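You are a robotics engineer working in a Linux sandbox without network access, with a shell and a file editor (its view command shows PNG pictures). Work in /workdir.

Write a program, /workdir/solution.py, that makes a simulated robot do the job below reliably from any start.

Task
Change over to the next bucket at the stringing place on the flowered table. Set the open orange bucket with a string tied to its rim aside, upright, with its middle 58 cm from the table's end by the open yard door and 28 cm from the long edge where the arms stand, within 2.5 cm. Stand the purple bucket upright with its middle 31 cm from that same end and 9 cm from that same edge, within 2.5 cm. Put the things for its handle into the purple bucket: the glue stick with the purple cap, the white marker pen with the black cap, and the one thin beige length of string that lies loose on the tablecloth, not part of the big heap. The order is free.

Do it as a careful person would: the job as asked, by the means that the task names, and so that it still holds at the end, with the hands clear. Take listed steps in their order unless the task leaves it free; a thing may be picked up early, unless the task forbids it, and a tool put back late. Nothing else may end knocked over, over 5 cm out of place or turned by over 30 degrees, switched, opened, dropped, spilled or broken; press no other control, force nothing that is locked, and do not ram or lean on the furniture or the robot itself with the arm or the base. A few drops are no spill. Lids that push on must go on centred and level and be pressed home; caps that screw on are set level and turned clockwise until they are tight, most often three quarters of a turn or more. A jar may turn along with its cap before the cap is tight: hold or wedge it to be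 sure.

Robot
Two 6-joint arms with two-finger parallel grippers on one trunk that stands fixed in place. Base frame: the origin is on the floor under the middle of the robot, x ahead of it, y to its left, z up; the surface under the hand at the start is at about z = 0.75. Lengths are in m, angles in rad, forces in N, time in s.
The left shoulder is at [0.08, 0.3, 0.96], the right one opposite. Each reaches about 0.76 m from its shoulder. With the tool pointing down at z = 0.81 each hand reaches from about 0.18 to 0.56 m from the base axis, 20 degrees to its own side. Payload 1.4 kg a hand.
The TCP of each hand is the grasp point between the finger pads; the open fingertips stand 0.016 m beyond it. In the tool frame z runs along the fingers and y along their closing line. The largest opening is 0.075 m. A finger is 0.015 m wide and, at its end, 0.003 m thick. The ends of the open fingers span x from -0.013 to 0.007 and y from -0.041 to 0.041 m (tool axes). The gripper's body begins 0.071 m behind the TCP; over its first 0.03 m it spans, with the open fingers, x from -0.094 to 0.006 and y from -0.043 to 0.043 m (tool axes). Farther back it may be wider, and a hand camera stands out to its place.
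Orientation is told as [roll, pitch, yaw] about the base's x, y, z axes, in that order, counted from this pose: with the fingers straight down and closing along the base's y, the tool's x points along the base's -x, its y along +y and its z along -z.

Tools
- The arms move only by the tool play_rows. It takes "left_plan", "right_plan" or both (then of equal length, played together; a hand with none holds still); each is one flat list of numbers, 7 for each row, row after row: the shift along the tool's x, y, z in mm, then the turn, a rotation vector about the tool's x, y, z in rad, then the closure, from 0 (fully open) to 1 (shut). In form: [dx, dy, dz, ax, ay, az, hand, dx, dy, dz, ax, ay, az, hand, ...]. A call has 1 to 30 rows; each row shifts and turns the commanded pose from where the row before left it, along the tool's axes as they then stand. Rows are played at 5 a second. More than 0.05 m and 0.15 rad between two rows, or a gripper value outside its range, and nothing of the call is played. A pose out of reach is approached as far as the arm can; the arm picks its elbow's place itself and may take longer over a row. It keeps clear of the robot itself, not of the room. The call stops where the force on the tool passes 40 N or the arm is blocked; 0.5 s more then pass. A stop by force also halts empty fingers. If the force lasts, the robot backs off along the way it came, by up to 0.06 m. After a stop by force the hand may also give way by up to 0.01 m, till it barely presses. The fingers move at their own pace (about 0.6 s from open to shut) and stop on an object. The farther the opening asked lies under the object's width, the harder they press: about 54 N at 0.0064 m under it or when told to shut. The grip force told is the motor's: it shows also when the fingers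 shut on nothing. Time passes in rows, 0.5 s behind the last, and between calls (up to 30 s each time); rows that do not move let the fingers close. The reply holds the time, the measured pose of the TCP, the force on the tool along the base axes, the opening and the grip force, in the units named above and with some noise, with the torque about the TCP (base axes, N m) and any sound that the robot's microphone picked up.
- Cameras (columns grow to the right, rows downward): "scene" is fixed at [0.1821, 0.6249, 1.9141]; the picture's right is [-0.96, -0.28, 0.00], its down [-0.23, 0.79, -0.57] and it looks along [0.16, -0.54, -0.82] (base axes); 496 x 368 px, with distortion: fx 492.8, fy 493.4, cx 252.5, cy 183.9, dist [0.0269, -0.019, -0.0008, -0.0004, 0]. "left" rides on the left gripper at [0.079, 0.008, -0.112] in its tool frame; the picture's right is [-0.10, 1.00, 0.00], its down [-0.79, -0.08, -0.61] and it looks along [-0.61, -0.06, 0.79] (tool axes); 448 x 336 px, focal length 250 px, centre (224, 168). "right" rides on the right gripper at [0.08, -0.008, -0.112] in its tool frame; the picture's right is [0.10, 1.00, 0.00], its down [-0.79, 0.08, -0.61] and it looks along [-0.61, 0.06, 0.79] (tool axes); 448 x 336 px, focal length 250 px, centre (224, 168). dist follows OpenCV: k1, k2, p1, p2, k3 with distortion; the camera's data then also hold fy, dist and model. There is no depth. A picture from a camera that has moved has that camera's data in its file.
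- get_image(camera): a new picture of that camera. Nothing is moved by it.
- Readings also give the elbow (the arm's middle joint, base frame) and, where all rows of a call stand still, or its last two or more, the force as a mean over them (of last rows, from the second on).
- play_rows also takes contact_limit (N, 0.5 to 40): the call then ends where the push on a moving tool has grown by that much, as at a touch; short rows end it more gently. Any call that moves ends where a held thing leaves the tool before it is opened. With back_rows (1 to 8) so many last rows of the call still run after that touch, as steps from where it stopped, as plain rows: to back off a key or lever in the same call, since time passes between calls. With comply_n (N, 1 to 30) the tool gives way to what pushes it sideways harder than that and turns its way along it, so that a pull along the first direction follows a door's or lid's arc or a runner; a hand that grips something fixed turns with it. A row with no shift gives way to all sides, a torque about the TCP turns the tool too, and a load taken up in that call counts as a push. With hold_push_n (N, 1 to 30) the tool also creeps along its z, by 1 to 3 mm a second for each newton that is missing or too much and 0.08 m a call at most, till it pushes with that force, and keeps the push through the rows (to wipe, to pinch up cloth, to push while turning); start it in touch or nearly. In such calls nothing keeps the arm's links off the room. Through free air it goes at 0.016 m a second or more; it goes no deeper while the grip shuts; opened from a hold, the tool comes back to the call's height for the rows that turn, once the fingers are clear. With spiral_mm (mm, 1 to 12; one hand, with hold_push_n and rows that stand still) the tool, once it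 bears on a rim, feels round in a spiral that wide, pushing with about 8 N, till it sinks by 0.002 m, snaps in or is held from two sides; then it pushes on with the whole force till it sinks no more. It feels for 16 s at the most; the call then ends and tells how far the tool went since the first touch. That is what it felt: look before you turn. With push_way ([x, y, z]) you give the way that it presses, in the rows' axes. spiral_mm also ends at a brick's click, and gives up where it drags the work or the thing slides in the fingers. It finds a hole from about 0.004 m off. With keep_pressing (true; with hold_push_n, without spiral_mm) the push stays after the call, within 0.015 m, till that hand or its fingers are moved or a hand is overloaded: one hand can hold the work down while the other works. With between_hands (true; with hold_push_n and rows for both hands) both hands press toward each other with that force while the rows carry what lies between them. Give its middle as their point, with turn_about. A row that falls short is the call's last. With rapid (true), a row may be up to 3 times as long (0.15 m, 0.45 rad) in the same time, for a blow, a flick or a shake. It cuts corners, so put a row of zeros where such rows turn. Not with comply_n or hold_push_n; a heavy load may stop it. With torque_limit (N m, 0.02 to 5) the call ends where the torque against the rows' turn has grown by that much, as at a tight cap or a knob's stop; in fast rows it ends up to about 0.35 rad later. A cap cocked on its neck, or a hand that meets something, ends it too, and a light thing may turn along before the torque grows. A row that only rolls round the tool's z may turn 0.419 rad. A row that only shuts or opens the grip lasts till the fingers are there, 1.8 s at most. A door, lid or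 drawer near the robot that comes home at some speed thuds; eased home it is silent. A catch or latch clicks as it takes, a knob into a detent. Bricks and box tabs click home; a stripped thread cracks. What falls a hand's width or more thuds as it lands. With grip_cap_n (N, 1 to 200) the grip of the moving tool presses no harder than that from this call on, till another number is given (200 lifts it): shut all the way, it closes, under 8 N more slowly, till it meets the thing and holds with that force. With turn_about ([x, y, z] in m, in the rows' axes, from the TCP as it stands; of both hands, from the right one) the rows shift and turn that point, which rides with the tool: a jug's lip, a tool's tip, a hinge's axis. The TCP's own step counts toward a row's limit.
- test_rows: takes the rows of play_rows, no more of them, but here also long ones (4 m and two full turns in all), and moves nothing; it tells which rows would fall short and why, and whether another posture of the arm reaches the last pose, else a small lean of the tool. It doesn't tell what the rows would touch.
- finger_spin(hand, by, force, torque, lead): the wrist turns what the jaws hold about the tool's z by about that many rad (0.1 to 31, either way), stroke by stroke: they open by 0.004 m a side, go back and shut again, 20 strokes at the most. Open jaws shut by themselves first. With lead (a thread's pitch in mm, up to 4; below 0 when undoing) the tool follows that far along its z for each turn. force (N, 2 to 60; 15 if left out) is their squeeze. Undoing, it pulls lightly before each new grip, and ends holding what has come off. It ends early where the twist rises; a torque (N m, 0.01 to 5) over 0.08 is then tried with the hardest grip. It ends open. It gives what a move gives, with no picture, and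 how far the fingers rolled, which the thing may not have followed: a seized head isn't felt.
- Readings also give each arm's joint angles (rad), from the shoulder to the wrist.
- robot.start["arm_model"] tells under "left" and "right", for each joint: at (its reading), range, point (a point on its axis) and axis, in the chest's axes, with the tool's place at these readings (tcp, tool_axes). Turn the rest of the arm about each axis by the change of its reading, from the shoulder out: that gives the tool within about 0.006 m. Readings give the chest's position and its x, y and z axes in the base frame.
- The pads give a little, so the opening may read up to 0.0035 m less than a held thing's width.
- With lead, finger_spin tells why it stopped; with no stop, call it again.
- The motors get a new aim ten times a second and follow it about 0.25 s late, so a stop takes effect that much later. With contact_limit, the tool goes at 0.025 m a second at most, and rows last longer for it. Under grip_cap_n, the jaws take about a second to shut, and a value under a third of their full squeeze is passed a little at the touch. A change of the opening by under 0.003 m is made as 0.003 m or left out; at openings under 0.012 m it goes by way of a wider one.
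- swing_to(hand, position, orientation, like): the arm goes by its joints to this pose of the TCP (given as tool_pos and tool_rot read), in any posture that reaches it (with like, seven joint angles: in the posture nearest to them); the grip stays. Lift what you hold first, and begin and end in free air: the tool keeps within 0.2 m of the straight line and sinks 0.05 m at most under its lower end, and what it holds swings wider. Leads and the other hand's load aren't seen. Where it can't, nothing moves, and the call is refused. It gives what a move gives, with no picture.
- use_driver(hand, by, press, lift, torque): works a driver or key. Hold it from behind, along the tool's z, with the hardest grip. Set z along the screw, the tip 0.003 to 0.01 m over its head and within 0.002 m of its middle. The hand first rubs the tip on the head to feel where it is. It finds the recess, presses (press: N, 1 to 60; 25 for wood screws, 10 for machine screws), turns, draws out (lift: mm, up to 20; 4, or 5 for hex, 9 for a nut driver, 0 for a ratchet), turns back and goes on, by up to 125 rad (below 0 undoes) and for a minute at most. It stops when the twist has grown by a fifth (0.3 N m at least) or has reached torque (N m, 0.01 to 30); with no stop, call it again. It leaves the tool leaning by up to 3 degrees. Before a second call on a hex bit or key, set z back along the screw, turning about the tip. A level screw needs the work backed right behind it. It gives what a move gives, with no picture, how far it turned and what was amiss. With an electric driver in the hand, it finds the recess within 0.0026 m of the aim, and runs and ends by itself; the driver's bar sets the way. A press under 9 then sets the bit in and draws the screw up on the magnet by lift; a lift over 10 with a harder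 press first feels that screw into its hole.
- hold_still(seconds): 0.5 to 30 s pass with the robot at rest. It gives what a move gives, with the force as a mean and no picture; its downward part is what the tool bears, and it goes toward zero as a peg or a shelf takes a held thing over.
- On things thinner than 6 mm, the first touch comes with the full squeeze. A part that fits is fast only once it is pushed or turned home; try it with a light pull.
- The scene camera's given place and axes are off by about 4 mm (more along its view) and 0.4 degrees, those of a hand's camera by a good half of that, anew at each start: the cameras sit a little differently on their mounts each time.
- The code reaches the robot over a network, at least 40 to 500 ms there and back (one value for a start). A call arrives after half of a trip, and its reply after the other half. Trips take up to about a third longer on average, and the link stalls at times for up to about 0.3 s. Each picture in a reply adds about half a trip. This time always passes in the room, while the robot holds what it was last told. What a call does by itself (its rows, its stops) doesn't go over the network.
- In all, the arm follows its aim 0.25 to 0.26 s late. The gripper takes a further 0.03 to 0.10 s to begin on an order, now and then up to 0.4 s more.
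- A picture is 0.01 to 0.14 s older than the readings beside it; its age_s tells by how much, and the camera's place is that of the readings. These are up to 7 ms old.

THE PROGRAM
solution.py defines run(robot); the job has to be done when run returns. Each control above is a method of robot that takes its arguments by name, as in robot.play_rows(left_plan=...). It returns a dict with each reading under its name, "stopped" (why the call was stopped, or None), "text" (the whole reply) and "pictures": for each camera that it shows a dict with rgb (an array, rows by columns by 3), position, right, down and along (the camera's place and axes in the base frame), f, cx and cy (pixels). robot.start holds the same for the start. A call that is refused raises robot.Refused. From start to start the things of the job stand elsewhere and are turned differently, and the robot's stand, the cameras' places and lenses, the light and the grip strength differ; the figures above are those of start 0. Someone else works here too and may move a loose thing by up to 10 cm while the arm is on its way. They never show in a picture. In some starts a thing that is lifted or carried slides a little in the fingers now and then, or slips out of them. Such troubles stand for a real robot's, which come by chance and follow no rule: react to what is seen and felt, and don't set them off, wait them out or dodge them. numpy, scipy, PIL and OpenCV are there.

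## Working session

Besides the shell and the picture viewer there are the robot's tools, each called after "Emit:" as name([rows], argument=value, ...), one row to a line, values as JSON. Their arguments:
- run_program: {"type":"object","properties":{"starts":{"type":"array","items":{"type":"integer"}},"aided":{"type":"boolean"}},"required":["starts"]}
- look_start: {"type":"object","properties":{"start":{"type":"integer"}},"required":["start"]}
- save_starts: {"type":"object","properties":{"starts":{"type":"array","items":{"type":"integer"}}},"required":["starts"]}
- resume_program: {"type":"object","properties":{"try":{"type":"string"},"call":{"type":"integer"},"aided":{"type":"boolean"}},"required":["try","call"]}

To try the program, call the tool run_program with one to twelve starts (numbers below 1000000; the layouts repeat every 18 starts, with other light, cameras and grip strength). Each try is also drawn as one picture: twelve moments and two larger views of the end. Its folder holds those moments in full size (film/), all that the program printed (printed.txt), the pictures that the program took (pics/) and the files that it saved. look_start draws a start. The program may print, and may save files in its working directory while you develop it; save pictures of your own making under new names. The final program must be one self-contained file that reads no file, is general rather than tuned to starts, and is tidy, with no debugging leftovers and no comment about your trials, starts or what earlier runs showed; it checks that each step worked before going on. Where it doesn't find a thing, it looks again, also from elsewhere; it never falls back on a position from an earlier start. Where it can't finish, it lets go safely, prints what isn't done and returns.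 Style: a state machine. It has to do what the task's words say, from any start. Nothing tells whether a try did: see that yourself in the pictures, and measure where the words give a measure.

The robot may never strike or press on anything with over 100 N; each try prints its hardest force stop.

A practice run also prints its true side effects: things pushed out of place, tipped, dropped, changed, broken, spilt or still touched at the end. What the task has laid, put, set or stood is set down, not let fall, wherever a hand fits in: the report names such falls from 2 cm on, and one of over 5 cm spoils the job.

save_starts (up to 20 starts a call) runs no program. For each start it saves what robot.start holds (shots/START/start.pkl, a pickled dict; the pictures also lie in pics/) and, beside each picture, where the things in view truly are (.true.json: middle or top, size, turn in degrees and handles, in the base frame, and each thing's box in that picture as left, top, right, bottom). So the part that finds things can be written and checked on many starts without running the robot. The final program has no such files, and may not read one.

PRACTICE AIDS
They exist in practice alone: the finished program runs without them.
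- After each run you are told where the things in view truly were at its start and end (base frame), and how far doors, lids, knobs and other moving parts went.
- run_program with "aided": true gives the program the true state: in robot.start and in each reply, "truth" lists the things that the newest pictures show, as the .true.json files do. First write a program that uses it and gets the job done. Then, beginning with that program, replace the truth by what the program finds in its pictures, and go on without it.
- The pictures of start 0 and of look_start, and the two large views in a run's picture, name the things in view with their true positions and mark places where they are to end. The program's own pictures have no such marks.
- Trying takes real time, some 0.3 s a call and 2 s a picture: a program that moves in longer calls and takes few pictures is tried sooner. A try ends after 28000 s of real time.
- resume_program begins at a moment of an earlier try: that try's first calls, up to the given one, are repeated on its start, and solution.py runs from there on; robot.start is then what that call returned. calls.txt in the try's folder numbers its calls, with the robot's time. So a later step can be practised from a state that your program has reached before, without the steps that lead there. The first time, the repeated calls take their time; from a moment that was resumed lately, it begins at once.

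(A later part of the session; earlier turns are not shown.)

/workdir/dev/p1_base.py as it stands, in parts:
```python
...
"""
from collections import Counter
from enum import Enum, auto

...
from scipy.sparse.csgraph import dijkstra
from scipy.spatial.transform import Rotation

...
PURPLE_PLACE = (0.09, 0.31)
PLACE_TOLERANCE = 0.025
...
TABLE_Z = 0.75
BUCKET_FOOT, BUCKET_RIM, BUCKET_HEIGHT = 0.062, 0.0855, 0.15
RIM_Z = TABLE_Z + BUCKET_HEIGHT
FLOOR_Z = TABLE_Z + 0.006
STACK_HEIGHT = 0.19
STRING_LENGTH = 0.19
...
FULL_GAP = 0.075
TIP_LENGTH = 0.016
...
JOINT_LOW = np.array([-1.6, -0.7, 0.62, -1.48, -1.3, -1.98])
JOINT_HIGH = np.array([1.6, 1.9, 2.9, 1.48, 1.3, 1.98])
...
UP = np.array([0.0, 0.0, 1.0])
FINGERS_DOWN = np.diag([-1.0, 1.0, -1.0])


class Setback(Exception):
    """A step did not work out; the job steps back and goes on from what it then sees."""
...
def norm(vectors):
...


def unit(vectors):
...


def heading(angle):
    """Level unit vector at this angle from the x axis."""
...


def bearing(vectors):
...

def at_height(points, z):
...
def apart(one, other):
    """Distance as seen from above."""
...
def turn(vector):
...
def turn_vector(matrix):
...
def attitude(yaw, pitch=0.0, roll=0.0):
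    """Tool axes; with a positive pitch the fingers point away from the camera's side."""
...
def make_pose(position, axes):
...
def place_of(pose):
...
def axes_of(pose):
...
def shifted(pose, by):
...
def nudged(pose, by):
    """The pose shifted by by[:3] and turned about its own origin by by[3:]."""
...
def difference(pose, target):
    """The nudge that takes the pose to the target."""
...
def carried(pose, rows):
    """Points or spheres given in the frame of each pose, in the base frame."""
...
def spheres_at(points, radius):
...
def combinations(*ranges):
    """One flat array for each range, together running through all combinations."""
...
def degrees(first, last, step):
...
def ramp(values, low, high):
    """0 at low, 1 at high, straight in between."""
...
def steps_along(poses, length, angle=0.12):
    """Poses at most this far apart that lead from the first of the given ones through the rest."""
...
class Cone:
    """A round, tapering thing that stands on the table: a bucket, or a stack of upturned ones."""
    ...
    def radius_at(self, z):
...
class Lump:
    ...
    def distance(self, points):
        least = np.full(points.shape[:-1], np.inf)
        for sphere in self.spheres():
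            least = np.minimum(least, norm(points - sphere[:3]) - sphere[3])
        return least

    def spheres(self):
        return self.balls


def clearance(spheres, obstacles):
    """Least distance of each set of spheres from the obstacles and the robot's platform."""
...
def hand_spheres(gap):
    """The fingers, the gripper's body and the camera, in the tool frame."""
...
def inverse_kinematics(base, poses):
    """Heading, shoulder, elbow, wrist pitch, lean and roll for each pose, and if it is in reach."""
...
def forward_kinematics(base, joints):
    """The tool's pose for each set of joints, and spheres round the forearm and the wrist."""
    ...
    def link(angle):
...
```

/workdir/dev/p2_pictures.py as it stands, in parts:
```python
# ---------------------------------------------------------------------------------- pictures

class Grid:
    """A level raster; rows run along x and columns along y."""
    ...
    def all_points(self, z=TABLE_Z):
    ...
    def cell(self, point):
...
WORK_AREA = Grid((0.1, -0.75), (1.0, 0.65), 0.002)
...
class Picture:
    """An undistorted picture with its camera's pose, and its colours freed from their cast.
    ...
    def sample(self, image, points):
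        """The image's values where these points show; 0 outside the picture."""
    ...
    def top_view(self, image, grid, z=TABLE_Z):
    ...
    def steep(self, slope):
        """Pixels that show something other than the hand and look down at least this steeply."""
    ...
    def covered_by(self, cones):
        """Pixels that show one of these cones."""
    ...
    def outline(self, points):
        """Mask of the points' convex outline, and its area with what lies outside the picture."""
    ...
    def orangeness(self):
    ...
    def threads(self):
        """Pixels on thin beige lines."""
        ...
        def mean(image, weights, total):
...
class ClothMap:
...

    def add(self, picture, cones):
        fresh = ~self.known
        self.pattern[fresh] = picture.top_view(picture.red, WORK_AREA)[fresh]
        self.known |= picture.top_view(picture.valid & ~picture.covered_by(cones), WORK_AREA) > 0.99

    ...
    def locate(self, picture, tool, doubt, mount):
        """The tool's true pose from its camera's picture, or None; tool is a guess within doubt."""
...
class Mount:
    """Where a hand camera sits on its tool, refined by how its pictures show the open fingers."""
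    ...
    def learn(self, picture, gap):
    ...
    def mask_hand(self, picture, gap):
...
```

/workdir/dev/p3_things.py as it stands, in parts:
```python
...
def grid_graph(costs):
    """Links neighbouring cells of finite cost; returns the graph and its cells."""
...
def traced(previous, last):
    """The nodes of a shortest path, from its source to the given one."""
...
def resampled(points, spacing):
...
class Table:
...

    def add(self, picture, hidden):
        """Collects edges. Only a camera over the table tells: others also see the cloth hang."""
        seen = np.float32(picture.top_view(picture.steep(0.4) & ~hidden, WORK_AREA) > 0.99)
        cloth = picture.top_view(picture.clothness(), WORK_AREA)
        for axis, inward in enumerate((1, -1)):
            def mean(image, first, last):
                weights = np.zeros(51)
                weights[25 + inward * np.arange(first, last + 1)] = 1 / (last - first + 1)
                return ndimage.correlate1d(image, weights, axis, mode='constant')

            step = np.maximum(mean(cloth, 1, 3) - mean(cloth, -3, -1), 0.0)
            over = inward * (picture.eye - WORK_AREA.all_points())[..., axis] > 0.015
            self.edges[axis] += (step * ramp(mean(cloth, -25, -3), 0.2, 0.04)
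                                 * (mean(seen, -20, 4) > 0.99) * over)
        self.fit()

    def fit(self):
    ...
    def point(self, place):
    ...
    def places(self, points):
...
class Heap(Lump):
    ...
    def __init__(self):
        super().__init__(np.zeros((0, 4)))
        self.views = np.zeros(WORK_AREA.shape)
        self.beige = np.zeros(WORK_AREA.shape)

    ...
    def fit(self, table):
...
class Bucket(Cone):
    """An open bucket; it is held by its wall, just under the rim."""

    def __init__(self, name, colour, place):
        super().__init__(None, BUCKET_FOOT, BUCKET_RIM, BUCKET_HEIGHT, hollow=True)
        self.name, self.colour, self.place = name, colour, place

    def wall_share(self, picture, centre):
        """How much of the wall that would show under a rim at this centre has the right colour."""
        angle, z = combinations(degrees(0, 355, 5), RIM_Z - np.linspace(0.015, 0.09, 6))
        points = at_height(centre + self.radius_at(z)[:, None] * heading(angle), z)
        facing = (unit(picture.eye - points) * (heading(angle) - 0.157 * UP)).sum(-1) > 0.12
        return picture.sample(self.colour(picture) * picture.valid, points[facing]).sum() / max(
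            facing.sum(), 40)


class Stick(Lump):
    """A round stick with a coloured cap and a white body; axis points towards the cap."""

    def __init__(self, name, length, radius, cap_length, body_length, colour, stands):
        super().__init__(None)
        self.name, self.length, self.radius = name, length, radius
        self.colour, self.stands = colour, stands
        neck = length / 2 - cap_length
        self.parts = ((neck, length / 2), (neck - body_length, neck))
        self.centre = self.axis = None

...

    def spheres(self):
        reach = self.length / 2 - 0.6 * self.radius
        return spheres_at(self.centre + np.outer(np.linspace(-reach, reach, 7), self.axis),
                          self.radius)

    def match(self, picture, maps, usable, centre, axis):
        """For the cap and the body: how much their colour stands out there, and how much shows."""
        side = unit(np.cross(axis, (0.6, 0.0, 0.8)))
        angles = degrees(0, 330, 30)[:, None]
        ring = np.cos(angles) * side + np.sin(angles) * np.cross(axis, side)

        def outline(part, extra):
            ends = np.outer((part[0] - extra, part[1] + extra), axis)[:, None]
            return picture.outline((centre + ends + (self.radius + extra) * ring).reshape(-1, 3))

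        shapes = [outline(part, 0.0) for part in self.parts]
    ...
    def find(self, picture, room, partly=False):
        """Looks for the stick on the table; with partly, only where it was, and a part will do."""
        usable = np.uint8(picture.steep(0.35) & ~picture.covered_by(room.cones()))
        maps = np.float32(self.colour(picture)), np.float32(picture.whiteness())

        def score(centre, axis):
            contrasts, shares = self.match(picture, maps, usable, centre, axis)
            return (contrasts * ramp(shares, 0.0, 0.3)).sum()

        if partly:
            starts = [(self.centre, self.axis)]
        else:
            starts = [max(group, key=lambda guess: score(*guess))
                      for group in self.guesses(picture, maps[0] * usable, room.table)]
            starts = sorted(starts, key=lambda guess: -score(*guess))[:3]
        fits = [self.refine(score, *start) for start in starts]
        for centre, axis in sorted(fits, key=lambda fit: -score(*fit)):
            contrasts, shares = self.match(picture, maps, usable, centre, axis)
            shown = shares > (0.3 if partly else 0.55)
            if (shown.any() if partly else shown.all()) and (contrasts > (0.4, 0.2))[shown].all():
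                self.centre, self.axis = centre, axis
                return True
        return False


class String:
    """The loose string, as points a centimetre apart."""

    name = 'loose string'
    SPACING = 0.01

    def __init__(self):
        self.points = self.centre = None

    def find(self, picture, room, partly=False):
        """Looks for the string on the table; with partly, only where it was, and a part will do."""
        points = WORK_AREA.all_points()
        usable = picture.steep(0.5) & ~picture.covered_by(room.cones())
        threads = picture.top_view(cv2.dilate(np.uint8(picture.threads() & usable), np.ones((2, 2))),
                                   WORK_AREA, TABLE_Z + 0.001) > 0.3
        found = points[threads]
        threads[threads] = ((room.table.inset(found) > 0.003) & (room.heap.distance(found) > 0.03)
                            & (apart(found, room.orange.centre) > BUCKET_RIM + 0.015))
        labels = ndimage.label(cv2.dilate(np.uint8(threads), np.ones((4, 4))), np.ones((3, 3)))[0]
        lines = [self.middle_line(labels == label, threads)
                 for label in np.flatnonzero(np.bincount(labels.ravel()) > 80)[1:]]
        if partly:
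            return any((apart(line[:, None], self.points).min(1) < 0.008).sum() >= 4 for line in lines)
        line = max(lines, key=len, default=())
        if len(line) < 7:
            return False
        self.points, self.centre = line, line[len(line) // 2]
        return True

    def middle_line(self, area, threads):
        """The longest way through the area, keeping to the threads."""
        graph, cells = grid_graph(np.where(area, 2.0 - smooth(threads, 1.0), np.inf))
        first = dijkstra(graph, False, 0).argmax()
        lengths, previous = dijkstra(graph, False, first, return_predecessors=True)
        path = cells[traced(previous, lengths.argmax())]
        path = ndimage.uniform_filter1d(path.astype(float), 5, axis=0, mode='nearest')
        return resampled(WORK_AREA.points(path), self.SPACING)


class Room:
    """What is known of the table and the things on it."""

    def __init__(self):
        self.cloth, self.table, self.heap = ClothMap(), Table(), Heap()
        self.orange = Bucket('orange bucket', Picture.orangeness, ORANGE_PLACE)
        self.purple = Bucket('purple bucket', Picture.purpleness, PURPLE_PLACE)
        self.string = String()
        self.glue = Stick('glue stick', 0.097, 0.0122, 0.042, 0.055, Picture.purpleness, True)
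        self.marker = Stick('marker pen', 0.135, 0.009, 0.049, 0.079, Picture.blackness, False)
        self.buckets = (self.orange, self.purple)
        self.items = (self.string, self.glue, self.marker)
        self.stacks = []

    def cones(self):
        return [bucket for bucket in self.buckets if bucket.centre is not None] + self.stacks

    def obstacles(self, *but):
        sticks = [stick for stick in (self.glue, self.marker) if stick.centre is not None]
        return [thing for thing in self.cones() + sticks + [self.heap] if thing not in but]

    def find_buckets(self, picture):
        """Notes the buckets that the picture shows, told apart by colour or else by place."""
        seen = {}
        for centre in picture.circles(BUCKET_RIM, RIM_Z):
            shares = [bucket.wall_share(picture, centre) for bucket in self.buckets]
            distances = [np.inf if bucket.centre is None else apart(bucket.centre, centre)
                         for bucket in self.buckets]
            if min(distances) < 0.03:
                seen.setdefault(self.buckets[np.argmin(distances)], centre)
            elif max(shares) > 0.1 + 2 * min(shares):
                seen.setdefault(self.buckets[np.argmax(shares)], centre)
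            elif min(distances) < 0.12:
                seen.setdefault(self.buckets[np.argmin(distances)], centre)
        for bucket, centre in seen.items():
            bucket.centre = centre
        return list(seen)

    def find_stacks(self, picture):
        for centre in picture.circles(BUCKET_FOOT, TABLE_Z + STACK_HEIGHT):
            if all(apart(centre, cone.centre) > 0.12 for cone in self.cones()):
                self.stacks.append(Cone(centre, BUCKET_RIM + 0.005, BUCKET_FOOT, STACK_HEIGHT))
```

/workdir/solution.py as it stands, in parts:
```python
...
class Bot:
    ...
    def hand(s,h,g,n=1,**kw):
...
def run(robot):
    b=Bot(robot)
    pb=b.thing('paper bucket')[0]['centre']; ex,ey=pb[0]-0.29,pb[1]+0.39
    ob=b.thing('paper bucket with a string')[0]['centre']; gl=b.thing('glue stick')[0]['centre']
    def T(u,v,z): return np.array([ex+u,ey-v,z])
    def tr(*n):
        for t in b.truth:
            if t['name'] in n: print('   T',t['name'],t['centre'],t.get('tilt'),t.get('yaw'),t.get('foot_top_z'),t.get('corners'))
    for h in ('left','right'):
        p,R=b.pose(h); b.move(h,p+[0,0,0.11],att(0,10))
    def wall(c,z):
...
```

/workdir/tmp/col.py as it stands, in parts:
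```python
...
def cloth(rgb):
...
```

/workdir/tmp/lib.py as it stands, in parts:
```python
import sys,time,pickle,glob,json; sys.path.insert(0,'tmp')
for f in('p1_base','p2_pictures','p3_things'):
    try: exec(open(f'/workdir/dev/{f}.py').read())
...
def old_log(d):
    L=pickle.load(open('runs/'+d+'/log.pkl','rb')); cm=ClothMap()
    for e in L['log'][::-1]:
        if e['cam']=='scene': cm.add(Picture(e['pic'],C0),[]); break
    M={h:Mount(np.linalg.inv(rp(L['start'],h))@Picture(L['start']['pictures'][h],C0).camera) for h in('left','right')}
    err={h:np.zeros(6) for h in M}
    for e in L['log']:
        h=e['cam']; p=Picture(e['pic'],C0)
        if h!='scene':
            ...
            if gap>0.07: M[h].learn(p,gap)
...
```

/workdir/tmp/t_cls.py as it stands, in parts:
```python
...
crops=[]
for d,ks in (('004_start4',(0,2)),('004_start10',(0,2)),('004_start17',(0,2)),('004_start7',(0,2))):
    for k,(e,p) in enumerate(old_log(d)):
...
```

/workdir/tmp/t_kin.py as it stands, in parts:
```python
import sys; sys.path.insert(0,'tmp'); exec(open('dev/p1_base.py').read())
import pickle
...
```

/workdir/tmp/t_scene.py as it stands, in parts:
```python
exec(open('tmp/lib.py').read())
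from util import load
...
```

```bash
cd /workdir; python - <<'E'
s=open('dev/p1_base.py').read()
s=s.replace('''    def spheres(self):
        heights = TABLE_Z + np.linspace(0.02, self.height, 4)
        return spheres_at(at_height(self.centre, heights), self.radius_at(heights))
''','''    def spheres(self):
        heights = TABLE_Z + np.linspace(0.02, self.height, 4)
        return spheres_at(at_height(self.centre, heights), self.radius_at(heights))

    def moved_to(self, centre):
        return Cone(centre, self.foot, self.top, self.height, self.hollow)

    def wall_share(self, picture, colour):
        """How much of the outer wall that the picture should show has this colour."""
        angle, z = combinations(degrees(0, 355, 5), TABLE_Z + np.linspace(0.05, 0.135, 6))
        points = at_height(self.centre + self.radius_at(z)[:, None] * heading(angle), z)
        normals = heading(angle) - (self.top - self.foot) / self.height * UP
        facing = (unit(picture.eye - points) * normals).sum(-1) > 0.12
        return picture.sample(colour * picture.valid, points[facing]).sum() / max(facing.sum(), 40)
''')
s=s.replace('''        least = np.full(points.shape[:-1], np.inf)
        for sphere in self.spheres():
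            least = np.minimum(least, norm(points - sphere[:3]) - sphere[3])
        return least
''','''        least = np.full(points.shape[:-1], np.inf)
        spheres = self.spheres()
        if len(spheres):
            low, high = spheres[:, :3].min(0), spheres[:, :3].max(0)
            least = norm(points - np.clip(points, low, high)) - spheres[:, 3].max()
            near = least < 0.08
            least[near] = (cdist(points[near], spheres[:, :3]) - spheres[:, 3]).min(-1)
        return least
''').replace("from scipy.spatial.transform","from scipy.spatial.distance import cdist\nfrom scipy.spatial.transform")
s=s.replace("FINGERS_DOWN = np.diag([-1.0, 1.0, -1.0])\n","FINGERS_DOWN = np.diag([-1.0, 1.0, -1.0])\nNO_SPHERES = np.zeros((0, 4))\n")
s=s.replace("from collections import Counter\n","from collections import Counter, namedtuple\n")
open('dev/p1_base.py','w').write(s)

s=open('dev/p2_pictures.py').read()
s=s.replace("self.known |= picture.top_view(picture.valid & ~picture.covered_by(cones), WORK_AREA) > 0.99","self.known |= picture.top_view(picture.steep(0.4) & ~hidden, WORK_AREA) > 0.99").replace("def add(self, picture, cones):","def add(self, picture, hidden):")
open('dev/p2_pictures.py','w').write(s)

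s=open('dev/p3_things.py').read()
a=s.index("    def wall_share(self, picture, centre):"); b=s.index("class Stick(")
s=s[:a]+'''    def grips(self, centres, inward, side, pitch):
        """Poses that hold the wall where inward is the angle from it towards the centre."""
        z = RIM_Z - 0.013
        axes = (attitude(inward - side * np.pi / 2, 0.0, side * self.LEAN)
                @ turn(np.multiply.outer(-pitch, (0.0, 1.0, 0.0))))
        return make_pose(at_height(centres - (self.radius_at(z) - 0.002) * heading(inward), z), axes)


'''+s[b:]
s=s.replace('''just under the rim."""

''','''just under the rim."""

    GAP = 0.044
    LEAN = np.radians(11)
    LIFT = 0.04

''')
s=s.replace("shares = [bucket.wall_share(picture, centre) for bucket in self.buckets]","shares = [bucket.moved_to(centre).wall_share(picture, bucket.colour(picture))\n                      for bucket in self.buckets]")
s=s.replace('''            if all(apart(centre, cone.centre) > 0.12 for cone in self.cones()):
                self.stacks.append(Cone(centre, BUCKET_RIM + 0.005, BUCKET_FOOT, STACK_HEIGHT))
''','''            stack = Cone(centre, BUCKET_RIM + 0.005, BUCKET_FOOT, STACK_HEIGHT)
            if (stack.wall_share(picture, picture.orangeness()) > 0.15
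                    and all(apart(centre, cone.centre) > 0.12 for cone in self.cones())):
                self.stacks.append(stack)

    def study(self, picture):
        """Takes in all that stands on the table, its cloth and its edges."""
        self.find_buckets(picture)
        self.find_stacks(picture)
        hidden = picture.covered_by(self.cones())
        for layer in (self.cloth, self.table, self.heap):
            layer.add(picture, hidden)
''')
s=s.replace("super().__init__(np.zeros((0, 4)))","super().__init__(NO_SPHERES)")
s=s.replace('''    def __init__(self, name, length, radius, cap_length, body_length, colour, stands):''','''    GAP = 0.05

    def __init__(self, name, length, radius, cap_length, body_length, colour, stands):''')
s=s.replace('''                return True
        return False


class String:''','''                return True
        return False

    def shows_in(self, picture, opening):
        """Whether a fair piece of the cap shows among these pixels."""
        area = cv2.morphologyEx(np.uint8((self.colour(picture) > 0.6) & opening), cv2.MORPH_OPEN,
                                np.ones((5, 5)))
        return area.sum() > 100

    def grips(self):
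        """Poses that hold the stick, each with how awkward it is."""
        if self.upright:
            yaw, pitch = combinations(degrees(0, 345, 15), degrees(-15, 45, 15))
            position = self.centre + (self.length / 2 - 0.014) * UP
            return make_pose(position, attitude(yaw, pitch)), np.abs(pitch - 0.2)
        yaw, offset, pitch = combinations(bearing(self.axis) + np.array([0.0, np.pi]),
                                          np.linspace(-1, 1, 7) * (self.length / 2 - 0.017),
                                          degrees(-25, 35, 10))
        positions = at_height(self.centre + offset[:, None] * heading(yaw), TABLE_Z + TIP_LENGTH)
        return make_pose(positions, attitude(yaw, pitch)), 0.3 * np.abs(pitch)

    def load(self, grip):
        """The held stick in the tool frame."""
        return carried(np.linalg.inv(grip), self.spheres())

    def releases(self, load, centre, yaws):
        """Poses that put the held stick into a bucket, each with how far it would then fall."""
        yaw, pitch, ahead, drop = combinations(yaws, degrees(-15, 45, 5),
                                               np.linspace(-0.042, 0.042, 15),
                                               (0.0, 0.006, 0.012, 0.02, 0.03, 0.045))
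        axes = attitude(yaw, pitch)
        middle, half = axes @ load[:, :3].mean(0), axes @ (load[-1, :3] - load[0, :3]) / 2
        height = np.abs(half[:, 2]) + self.radius + drop
        positions = at_height(centre + ahead[:, None] * heading(yaw), FLOOR_Z + height) - middle
        stays_up = unit(half)[:, 2] > np.cos(0.06)
        rest = max(self.radius, 0.4 * (self.length - BUCKET_FOOT))
        falls = np.where(stays_up & self.stands, drop, drop + 0.4 * np.maximum(height - drop - rest, 0))
        return make_pose(positions, axes), falls


class String(Lump):''')
s=s.replace('''    SPACING = 0.01

    def __init__(self):
        self.points = self.centre = None
''','''    GAP = 0.036
    SPACING = 0.01
    upright = False

    def __init__(self):
        super().__init__(None)
        self.points = self.centre = None

    def spheres(self):
        return spheres_at(self.points, 0.002)
''')
s=s.replace('''        return resampled(WORK_AREA.points(path), self.SPACING)
''','''        return resampled(WORK_AREA.points(path), self.SPACING)

    def shows_in(self, picture, opening):
        return (picture.threads() & opening).sum() > 60

    def grips(self):
        """Poses that pinch the string, best at its middle and across it."""
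        count = len(self.points)
        index, twist, flip, pitch = combinations(np.arange(2, count - 2), degrees(-40, 40, 20),
                                                 (0.0, np.pi), degrees(-10, 30, 10))
        yaw = bearing(self.points[index + 2] - self.points[index - 2]) + twist + flip
        poses = make_pose(at_height(self.points[index], TABLE_Z + TIP_LENGTH), attitude(yaw, pitch))
        return poses, 0.3 * np.abs(index - (count - 1) / 2) + 2 * twist**2 + np.abs(pitch - 0.1)

    def load(self, grip):
        """The space that the string takes as it hangs from the fingers, in the tool frame."""
        index = apart(self.points, place_of(grip)).argmin()
        leg = STRING_LENGTH - self.SPACING * min(index, len(self.points) - 1 - index)
        depths = TIP_LENGTH + np.linspace(0.02, leg - 0.02, 5)
        return spheres_at(np.outer(depths, (0.0, 0.0, 1.0)), 0.02)

    def releases(self, load, centre, yaws):
        """Poses that lay the string into a bucket, each with how far it would then fall."""
        yaw, pitch, ahead, height = combinations(yaws, degrees(-10, 30, 10),
                                                 np.linspace(-0.05, 0.02, 8),
                                                 np.linspace(0.04, 0.13, 10))
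        positions = at_height(centre + ahead[:, None] * heading(yaw), FLOOR_Z + height)
        return make_pose(positions, attitude(yaw, pitch)), (height - 0.04) / 2
''')
s=s.replace('''        self.stacks = []

''','''        self.stacks = []
        self.stowed = []

''',1)
s=s.replace('''        sticks = [stick for stick in (self.glue, self.marker) if stick.centre is not None]
        return [thing for thing in self.cones() + sticks + [self.heap] if thing not in but]
''','''        sticks = [stick for stick in (self.glue, self.marker) if stick.centre is not None]
        return [thing for thing in self.cones() + sticks + [self.heap] if thing not in but]

    def loose_items(self):
        """The items that are known to be on the table."""
        return [item for item in self.items if item.centre is not None and item not in self.stowed]

    def miss(self, bucket):
        return apart(bucket.centre, self.table.point(bucket.place))

    def items_in_bucket(self, picture):
        ring = self.purple.centre + (BUCKET_RIM - 0.008) * heading(degrees(0, 350, 10))
        opening = (picture.outline(at_height(ring, RIM_Z))[0] > 0) & picture.valid
        return [item for item in self.items if item.shows_in(picture, opening)]
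''')
open('dev/p3_things.py','w').write(s)
E
cat > dev/p4_arm.py <<'E'
# ------------------------------------------------------------------------------------- robot

class Link:
    """The calls to the robot, and its newest readings."""

    def __init__(self, robot):
        self.robot = robot
        self.readings = robot.start
        self.casts = {}

    def play(self, **arguments):
        """Plays rows; tells why they were stopped, or None."""
        try:
            self.readings = self.robot.play_rows(**arguments)
        except self.robot.Refused as refusal:
            raise Setback(f'a move was refused: {refusal}') from refusal
        return self.readings['stopped']

    def picture(self, camera, reply=None):
        reply = reply or self.robot.get_image(camera=camera)
        picture = Picture(reply['pictures'][camera], self.casts.get(camera, (0.0, 0.0, 4.9)))
        self.casts[camera] = picture.cast
        return picture


class Arm:
    """One arm. Its methods take and give true poses; aim is the commanded pose, as it is read."""

    def __init__(self, link, side):
        self.link, self.side = link, side
        start = link.robot.start
        column, shoulder = start['arm_model'][side]['point'][:2]
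        self.base = np.add(start['chest position'], (column[0], column[1], shoulder[2]))
        self.aim = self.read_pose
        self.closure = 0.0
        self.load = NO_SPHERES
        self.error = np.zeros(6)
        self.calibrated = False
        picture = link.picture(side, start)
        self.mount = Mount(np.linalg.inv(self.aim) @ picture.camera)
        self.mount.learn(picture, self.gap)
        course = np.sign(column[1]) * np.radians(50)
        self.rest = make_pose(at_height(self.base + 0.27 * heading(course), TABLE_Z + 0.25),
                              attitude(course, 0.25))

    @property
    def read_pose(self):
        readings = self.link.readings
        axes = Rotation.from_euler('xyz', readings[f'{self.side}_tool_rot']).as_matrix()
        return make_pose(readings[f'{self.side}_tool_pos'], axes @ FINGERS_DOWN)

    @property
    def pose(self):
        return nudged(self.read_pose, self.error)

    @property
    def gap(self):
        return self.link.readings[f'{self.side}_finger_gap']

    def look(self, cloth):
        """A picture of the hand's camera, with the pose that the cloth's pattern tells."""
        picture = self.link.picture(self.side)
        read = picture.camera @ np.linalg.inv(self.mount.given)
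        if self.gap > 0.95 * FULL_GAP:
            self.mount.learn(picture, self.gap)
        self.mount.mask_hand(picture, self.gap)
        doubt = np.repeat((0.004, 0.015) if self.calibrated else (0.012, 0.06), 3)
        tool = cloth.locate(picture, nudged(read, self.error), doubt, self.mount.pose)
        if tool is not None:
            self.error, self.calibrated = difference(read, tool), True
        picture.camera = nudged(read, self.error) @ self.mount.pose
        return picture

    def room_at(self, joints, gap, load, obstacles):
        """Clearance of the arm and its load for each set of joints, and their lowest point."""
        poses, links = forward_kinematics(self.base, joints)
        spheres = np.concatenate([carried(poses, np.r_[hand_spheres(gap), load]), links], -2)
        return clearance(spheres, obstacles), (spheres[..., 2] - spheres[..., 3]).min(-1)

    def effort(self, poses, gap, obstacles, load=NO_SPHERES, ample=0.03):
        """What each pose costs for want of clearance or reach; infinite where it can't be taken."""
        joints, reached = inverse_kinematics(self.base, nudged(poses, -self.error))
        slack = np.minimum(joints - JOINT_LOW, JOINT_HIGH - joints)[reached].min(-1)
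        room, _ = self.room_at(inverse_kinematics(self.base, poses[reached])[0], gap, load, obstacles)
        costs = np.full(reached.shape, np.inf)
        costs[reached] = np.where(room > 0.1 * ample,
                                  4 * ramp(room, ample, 0.0)**2 + ramp(slack, 0.25, 0.0)**2, np.inf)
        return costs

    def detour(self, poses):
        """A small cost for how far the poses are from the present one."""
        here = self.pose
        return norm(place_of(poses) - place_of(here)) + 0.1 * norm(
            axes_of(poses)[..., 0] - axes_of(here)[:, 0])

    def raised(self, pose, z):
        """The pose at least this high, with the fingers tipped outward as far as that needs."""
        position = at_height(place_of(pose), max(z, place_of(pose)[2]))
        across = heading(bearing(position - self.base) + np.pi / 2)
        poses = make_pose(position, turn(-np.outer(degrees(0, 60, 4), across)) @ axes_of(pose))
        return poses[inverse_kinematics(self.base, nudged(poses, -self.error))[1].argmax()]

    def play(self, aims, **options):
        """Commands these poses in turn; tells why the arm stopped early, or None."""
        aims = steps_along([self.aim, *aims], 0.045, 0.14)
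        for first in range(0, len(aims), 30):
            poses = np.array([self.aim, *aims[first:first + 30]])
            steps = np.linalg.inv(poses[:-1]) @ poses[1:]
            rows = np.column_stack([1000 * place_of(steps), turn_vector(axes_of(steps)),
                                    np.full(len(steps), self.closure)])
            stopped = self.link.play(**{f'{self.side}_plan': rows.ravel().tolist()}, **options)
            self.aim = poses[-1]
            if stopped:
                way = np.array([poses[0], *steps_along(poses, 0.001, 0.01)])
                self.aim = way[norm(place_of(way) - place_of(self.read_pose)).argmin()]
                return stopped
        return None

    def follow(self, poses, pace=0.02):
        """Goes through these poses in straight lines."""
        stopped = self.play(steps_along([self.aim, *nudged(np.array(poses), -self.error)], pace))
        if stopped:
            raise Setback(f'the {self.side} arm was stopped: {stopped}')

    def shift(self, by, pace=0.015, **options):
        """Shifts the commanded pose; tells why the arm stopped early, or None."""
        return self.play(steps_along([self.aim, shifted(self.aim, by)], pace), **options)

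    def settle(self, pose, tolerance=0.002):
        """Makes up for what the soft joints fall short of the pose."""
        for _ in range(3):
            miss = difference(self.pose, pose)
            if norm(miss[:3]) < tolerance and norm(miss[3:]) < 0.02:
                return
            if norm(miss[:3]) > 0.035 or self.play([nudged(self.aim, miss)]):
                raise Setback(f'the {self.side} arm does not get to its pose')

    def feel_down(self, z, beyond):
        """Lowers the tool till it touches, at about this height; tells how far above it ended."""
        for limit in (5.0, 9.0):
            drop = place_of(self.pose)[2] - z + beyond
            touched = drop > 0 and self.shift(-drop * UP, 0.005, contact_limit=limit)
            if not touched or place_of(self.pose)[2] < z + 0.005:
                break
        return place_of(self.pose)[2] - z

    def set_gap(self, gap):
        closure = float(np.clip(1.0 - gap / FULL_GAP, 0.0, 1.0))
        if closure != self.closure:
            self.closure = closure
            self.play([self.aim] * 3)

    def joint_line(self, poses, pace):
        """Joints for each step of a way through the poses, with a pause at each of them."""
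        corners = inverse_kinematics(self.base, np.array(poses))[0]
        steps = [corners[:1]]
        for start, end in zip(corners, corners[1:]):
            way = forward_kinematics(self.base, np.linspace(start, end, 11))[0]
            length = max(norm(np.diff(place_of(way), axis=0)).max(),
                         0.02 * norm(np.diff(axes_of(way), axis=0)).max() / 0.075)
            if length > 1e-4:
                steps.append(np.linspace(start, end, int(10 * length / pace) + 2))
        return np.concatenate(steps)

    def travel(self, pose, obstacles, pace=0.035):
        """Goes to the pose by the lowest way that keeps clear of the obstacles."""
        def shortfall(corners):
            joints = self.joint_line(corners, 0.012)
            room, lowest = self.room_at(joints, self.gap, self.load, obstacles)
            room = np.minimum(room, lowest - TABLE_Z)
            gain = 0.002 * np.arange(len(room))
            needed = np.minimum(0.025, np.minimum(room[0] + gain, room[-1] + gain[::-1]))
            return max((needed - room).max(), 0.004)

        start = self.pose
        ways = [[start, pose]] + [[start, self.raised(start, z), self.raised(pose, z), pose]
                                  for z in TABLE_Z + np.arange(0.12, 0.38, 0.035)]
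        way = min(ways, key=shortfall)
        self.follow(forward_kinematics(self.base, self.joint_line(way, pace)[1:])[0], 0.045)


# ---------------------------------------------------------------------------------- planning

Plan = namedtuple('Plan', 'cost arm poses')
NO_PLAN = Plan(np.inf, None, None)


def cheapest(arms, poses, cost_for):
    """The arm and the entry of poses with the least cost."""
    best = NO_PLAN
    for arm in arms:
        costs = cost_for(arm)
        if costs.size and costs.min() < best.cost:
            best = Plan(costs.min(), arm, poses[costs.argmin()])
    return best


def column_above(poses, heights):
    """For each pose, itself raised by each of the heights."""
    return shifted(poses[..., None, :, :], np.outer(heights, UP))


def plan_view(arms, room, target, earlier):
    """A pose whose camera shows the target ahead of the fingertips, apart from earlier ones."""
    yaw, pitch, distance = combinations(degrees(0, 345, 15), degrees(-15, 45, 10),
                                        (0.25, 0.29, 0.33, 0.38, 0.45))
    axes = attitude(yaw, pitch)
    sight = axes @ (-np.sin(0.33), 0.0, np.cos(0.33))
    eyes = target - distance[:, None] * sight
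    poses = make_pose(eyes - axes @ place_of(arms[0].mount.given), axes)
    beam = spheres_at(np.linspace(target + 0.1 * (eyes - target), eyes, 10, axis=1), 0.0)
    costs = (6 * ramp(clearance(beam, room.cones()), 0.05, 0.0)**2 + 4 * np.abs(distance - 0.29)
             + 3 * (1 + sight[:, 2]))
    for eye in earlier:
        costs += 3 * ramp(norm(eyes - eye), 0.15, 0.0)
    return cheapest(arms, poses, lambda arm: costs + arm.detour(poses) + arm.effort(
        poses, FULL_GAP, room.obstacles(), ample=0.06))


def release_cost(item, grip):
    """How well the item, held so, could be put into an empty bucket."""
    bucket = Cone(np.array([1.0, 0.0, 0.0]), BUCKET_FOOT, BUCKET_RIM, BUCKET_HEIGHT, hollow=True)
    load = item.load(grip)
    poses, falls = item.releases(load, bucket.centre, [0.0])
    room = clearance(carried(poses, np.r_[hand_spheres(0.03), slimmed(load)]), [bucket])
    inside = apart(carried(poses, load), bucket.centre).max(-1) < BUCKET_RIM
    return (100 * falls + 4 * ramp(room, 0.015, 0.0)**2 + 20 * ((room < 0.002) | ~inside)).min()


def slimmed(load):
    """A held thing may come nearer to the bucket's wall than the hand."""
    return load - (0.0, 0.0, 0.0, 0.004)


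def plan_grip(arms, item, obstacles, release_costs):
    """The best grip from above; release_costs keeps what has been worked out for lying sticks."""
    poses, costs = item.grips()
    if isinstance(item, Stick) and not item.upright:
        if item not in release_costs:
            release_costs[item] = np.array([release_cost(item, pose) for pose in poses])
        costs = costs + release_costs[item]
    column = column_above(poses, (0.0, 0.04, 0.08) if item.upright else (0.0, 0.04, 0.08, 0.12))
    return cheapest(arms, poses, lambda arm: costs + 0.5 * arm.detour(poses) + arm.effort(
        column, item.GAP, obstacles).max(-1))


def plan_release(arm, item, room):
    """The poses from above the purple bucket down to where the held item is let go."""
    bucket, solid = room.purple, isinstance(item, Stick)
    course = bearing(bucket.centre - arm.base)
    poses, falls = item.releases(arm.load, bucket.centre, course + degrees(-105, 105, 15))
    load, gap = (slimmed(arm.load), arm.gap + 0.014) if solid else (NO_SPHERES, 0.015)
    costs = 100 * falls + 0.3 * np.abs(bearing(-axes_of(poses)[:, :, 0]) - course)
    if solid:
        costs[apart(carried(poses, load), bucket.centre).max(-1) > BUCKET_RIM] = np.inf
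    for height in (0.0, 0.035, 0.07):
        open_ = np.isfinite(costs)
        costs[open_] += (1.0 if height == 0.0 else 0.3) * arm.effort(
            shifted(poses[open_], height * UP), gap, room.obstacles(item), load, ample=0.015)
    release = poses[costs.argmin()]
    held = carried(release, arm.load)
    middle = held[:, :3].mean(0) if solid else place_of(release)
    above = shifted(release, at_height(bucket.centre - middle, 0.0))
    rise = RIM_Z + 0.03 - (held[:, 2] - held[:, 3]).min()
    above = arm.raised(above, place_of(release)[2] + rise)
    return Plan(costs.min(), arm, np.array([above, shifted(release, 0.07 * UP), release]))


def plan_way(room, bucket, keep_free):
    """Centres along a clear way for the bucket to its place, or to the free spot nearest to it."""
    grid = Grid(room.table.corner[:2] - (0.05, 0.95), room.table.corner[:2] + (0.55, 0.05), 0.01)
    points, goal = grid.all_points(), room.table.point(bucket.place)
    others = [thing for thing in room.obstacles(bucket) if thing not in room.stowed]
    others += [item for item in room.loose_items() if item not in others]
    spheres = np.concatenate([thing.spheres() for thing in others])
    body = Cone(np.zeros(3), BUCKET_FOOT, BUCKET_RIM, BUCKET_HEIGHT)

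    def room_from(spheres, centres, lift=0.0):
        offsets = spheres[:, :3] - at_height(centres, lift)[..., None, :]
        return (body.distance(offsets) - spheres[:, 3]).min(-1, initial=np.inf)

    lifted, standing = room_from(spheres, points, 0.03), room_from(spheres, points)
    inset, start = room.table.inset(points), grid.cell(bucket.centre)
    costs = 1 + 8 * ramp(lifted, 0.035, 0.0)**2 + 2 * ramp(standing, 0.005, -0.02)
    costs += 8 * ramp(inset, 0.08, 0.05)
    costs[(lifted < min(0.002, lifted[start])) | (inset < min(0.05, inset[start]))] = np.inf
    graph, cells = grid_graph(costs)
    lengths, previous = dijkstra(graph, False, norm(cells - start).argmin(), return_predecessors=True)
    spots = grid.points(cells)
    free = ((standing[tuple(cells.T)] > 0.018) & (room_from(keep_free, spots) > 0.022)
            & (room.table.inset(spots) > 0.08) & np.isfinite(lengths))
    last = apart(spots, goal).argmin()
    if not (apart(spots[last], goal) < 0.01 and np.isfinite(lengths[last])
            and room_from(spheres, goal) > 0.004 and room_from(keep_free, goal) > 0.022):
        if not free.any():
            return None
        last = np.where(free, apart(spots, goal) + 0.001 * lengths, np.inf).argmin()
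        goal = spots[last]
    way = resampled(np.r_[[bucket.centre], spots[traced(previous, last)[1:-1]], [goal]], 0.015)
    way[1:-1] = (way[:-2] + way[1:-1] + way[2:]) / 3
    return way


def plan_carry(arms, room, bucket, way):
    """Poses that hold the standing bucket at each centre of the way, or as far as an arm gets."""
    offset, twist, side, pitch = combinations(degrees(-105, 105, 15), degrees(-40, 40, 40), (-1, 1),
                                              degrees(-40, 40, 20))
    costs = 0.6 * np.abs(offset) + 0.6 * np.abs(twist) + 2 * np.abs(pitch)
    obstacles = room.obstacles(bucket, *room.stowed) + [bucket.moved_to(bucket.centre)]
    for count in (len(way), (2 * len(way)) // 3, len(way) // 3):
        plans = [NO_PLAN]
        for arm in arms if count > 1 else ():
            inward = (bearing(way[:count] - arm.base) + offset[:, None]
                      + np.outer(twist, np.linspace(0.0, 1.0, count)))
            poses = np.stack([bucket.grips(way[i], inward[:, i], side, pitch) for i in range(count)], 1)
            ends = column_above(poses[:, (0, -1)], (0.0, 0.06))
            effort = np.max([
                arm.effort(ends[:, 0], bucket.GAP, obstacles, ample=0.02).max(-1),
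                arm.effort(ends[:, 1], bucket.GAP, obstacles[:-1], ample=0.02).max(-1),
                arm.effort(shifted(poses[:, ::3], bucket.LIFT * UP), 0.0, obstacles[:-1]).max(-1)], 0)
            total = costs + effort + arm.detour(poses[:, 0])
            plans.append(Plan(total.min(), arm, poses[total.argmin()]))
        best = min(plans, key=lambda plan: plan.cost)
        if best.arm:
            return best
    return NO_PLAN


E
cat > dev/p5_job.py <<'E'
# ----------------------------------------------------------------------------- state machine

class State(Enum):
    SURVEY = auto()
    CHOOSE = auto()
    REACH_BUCKET = auto()
    GRIP_BUCKET = auto()
    CARRY_BUCKET = auto()
    SET_BUCKET_DOWN = auto()
    FIND_ITEM = auto()
    REACH_ITEM = auto()
    GRIP_ITEM = auto()
    CARRY_ITEM = auto()
    STOW_ITEM = auto()
    CHECK_ITEM = auto()
    RECOVER = auto()
    INSPECT = auto()
    FINISH = auto()
    DONE = auto()


class Job:
    """Each state is the method of its name; it checks its own work and returns the next state."""

    MAX_ATTEMPTS = 8
    MAX_STEPS = 260
    WELL_PLACED = 0.011
    HOVER = 0.06

    # Side, x, y and yaw in degrees of the first looks along the table; the later ones are spares.
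    SURVEY_VIEWS = (('right', 0.38, -0.33, 65), ('right', 0.39, -0.13, -70),
                    ('left', 0.43, 0.22, 25), ('left', 0.37, 0.21, 85),
                    ('left', 0.4, 0.2, -75), ('right', 0.42, -0.1, 30),
                    ('left', 0.44, 0.3, 60), ('left', 0.34, 0.15, 60), ('left', 0.4, 0.42, 90))

    def __init__(self, robot):
        self.link = Link(robot)
        self.arms = [Arm(self.link, side) for side in ('left', 'right')]
        self.room = Room()
        self.arm = None
        self.thing = None
        self.plan = NO_PLAN
        self.holding = False
        self.attempts = Counter()
        self.set_down = set()
        self.release_costs = {}

    def run(self):
        state, steps = State.SURVEY, 0
        while state is not State.DONE:
            steps += 1
            if steps > self.MAX_STEPS and state is State.CHOOSE:
                state = State.FINISH
            try:
                state = getattr(self, state.name.lower())()
            except Setback as setback:
                print(f'{state.name}: {setback}')
                failed_again = state is State.RECOVER or steps > self.MAX_STEPS
                state = State.FINISH if failed_again else State.RECOVER

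    # Moving about and looking.

    def use(self, arm):
        """Lets one arm work, with the other one out of its way."""
        if self.arm not in (None, arm):
            self.arm.travel(self.arm.rest, self.room.obstacles())
        self.arm = arm

    def look(self):
        picture = self.arm.look(self.room.cloth)
        return picture, self.room.find_buckets(picture)

    def views_of(self, target, count):
        """Pictures of the target from different sides, each with the buckets that it shows."""
        eyes = []
        for _ in range(count):
            plan = plan_view(self.arms, self.room, target, eyes)
            if not plan.arm:
                return
            self.use(plan.arm)
            self.arm.travel(plan.poses, self.room.obstacles())
            self.arm.set_gap(FULL_GAP)
            picture, buckets = self.look()
            eyes.append(picture.eye)
            yield picture, buckets

    def overview(self):
        self.use(None)
        picture = self.link.picture('scene')
        return picture, self.room.find_buckets(picture)

    def search(self, near):
        """Pictures of where a thing was, then of the whole table, nearest parts first."""
        if near is not None:
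            yield from self.views_of(near, 2)
        yield self.overview()
        spots = [self.room.table.point(place)
                 for place in zip(*combinations((0.07, 0.22, 0.38), np.arange(0.1, 0.95, 0.16)))]
        origin = self.room.table.point(PURPLE_PLACE) if near is None else near
        for spot in sorted(spots, key=lambda spot: apart(spot, origin)):
            yield from self.views_of(spot, 1)

    def find_bucket(self, bucket):
        near = None if bucket.centre is None else at_height(bucket.centre, RIM_Z - 0.05)
        if not any(bucket in buckets for _, buckets in self.search(near)):
            self.attempts[bucket] = self.MAX_ATTEMPTS
            raise Setback(f'the {bucket.name} is not seen standing on the table')

    def begin(self, thing, state):
        self.thing = thing
        self.attempts[thing] += 1
        return state

    def may_try(self, thing):
        return self.attempts[thing] < self.MAX_ATTEMPTS

    # What to do next.

    def survey(self):
        room = self.room
        for arm in self.arms:
            lifted = arm.raised(arm.pose, place_of(arm.rest)[2])
            arm.follow([lifted], 0.03)
            arm.travel(arm.rest, [])
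        room.study(self.link.picture('scene'))
        pictures = []
        for number, (side, x, y, yaw) in enumerate(self.SURVEY_VIEWS):
            if number >= 4 and room.table.corner is not None and all(
                    bucket.centre is not None for bucket in room.buckets):
                break
            self.use(next(arm for arm in self.arms if arm.side == side))
            view = make_pose((x, y, TABLE_Z + 0.245), attitude(np.radians(yaw)))
            self.arm.travel(self.arm.raised(view, 0.0), room.obstacles())
            picture = self.arm.look(room.cloth)
            if self.arm.calibrated:
                room.study(picture)
                pictures.append(picture)
        if room.table.corner is None:
            return State.FINISH
        room.heap.fit(room.table)
        for bucket in room.buckets:
            if bucket.centre is None:
                self.find_bucket(bucket)
        for item in room.items:
            any(item.find(picture, room) for picture in pictures)
        return State.CHOOSE

    def choose(self):
        """First both buckets are moved, then the items fetched, then the buckets set exactly."""
        room = self.room
        if room.table.corner is None or any(bucket.centre is None for bucket in room.buckets):
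            return State.FINISH
        astray = [bucket for bucket in room.buckets
                  if room.miss(bucket) > self.WELL_PLACED and self.may_try(bucket)]
        for bucket in astray:
            if bucket not in self.set_down:
                return self.begin(bucket, State.REACH_BUCKET)
        for item in room.items:
            if item not in room.stowed and self.may_try(item):
                return self.begin(item, State.FIND_ITEM)
        if astray:
            return self.begin(min(astray, key=self.attempts.get), State.REACH_BUCKET)
        return State.INSPECT

    def grip_without_buckets(self, item, *cones):
        obstacles = self.room.obstacles(item, *self.room.buckets) + list(cones)
        return plan_grip(self.arms, item, obstacles, self.release_costs)

    def space_to_leave(self, bucket):
        """Spheres round what the bucket would hinder: grips at items, the purple bucket's way."""
        room, spheres = self.room, [NO_SPHERES]
        at_place = bucket.moved_to(room.table.point(bucket.place))
        for item in filter(self.may_try, room.loose_items()):
            free = self.grip_without_buckets(item)
            if self.grip_without_buckets(item, bucket, at_place).cost > free.cost + 1.2:
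                poses = column_above(free.poses, (0.0, 0.04, 0.08))
                spheres.append(carried(poses, hand_spheres(item.GAP)).reshape(-1, 4))
        if bucket is room.orange and room.purple not in self.set_down:
            way = np.linspace(room.purple.centre, room.table.point(PURPLE_PLACE), 8)
            spheres.append(spheres_at(at_height(way, RIM_Z), BUCKET_RIM - 0.015))
        return np.concatenate(spheres)

    # Moving a bucket.

    def reach_bucket(self):
        room, bucket = self.room, self.thing
        keep_free = self.space_to_leave(bucket)
        for looks in range(5):
            way = plan_way(room, bucket, keep_free)
            self.plan = NO_PLAN if way is None else plan_carry(self.arms, room, bucket, way)
            if not self.plan.arm or apart(way[0], way[-1]) < 0.005:
                self.set_down.add(bucket)
                raise Setback(f'there is no clear way for the {bucket.name}')
            hover = shifted(self.plan.poses[0], self.HOVER * UP)
            if looks and self.is_at(hover):
                return State.GRIP_BUCKET
            self.use(self.plan.arm)
            self.arm.travel(hover, room.obstacles())
            self.arm.set_gap(bucket.GAP)
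            if bucket not in self.look()[1]:
                self.find_bucket(bucket)
        raise Setback(f'the {bucket.name} is not where it was seen')

    def is_at(self, pose):
        miss = difference(self.plan.arm.pose, pose)
        return self.arm is self.plan.arm and norm(miss[:3]) < 0.03 and norm(miss[3:]) < 0.3

    def grip_bucket(self):
        arm, grip = self.arm, self.plan.poses[0]
        arm.follow([shifted(grip, 0.045 * UP)])
        arm.settle(shifted(grip, 0.042 * UP), 0.004)
        if arm.feel_down(place_of(grip)[2], 0.003) > 0.012:
            raise Setback(f'the fingers met something above the {self.thing.name}')
        arm.settle(grip, 0.003)
        self.close_on_thing()
        return State.CARRY_BUCKET

    def close_on_thing(self):
        self.arm.set_gap(0.0)
        self.holding = True
        self.check_hold()

    def check_hold(self):
        """The opening tells whether a bucket or a stick is between the fingers."""
        thing = self.thing
        least = 1.2 * thing.radius if isinstance(thing, Stick) else 0.0008
        if thing is not self.room.string and self.arm.gap < least:
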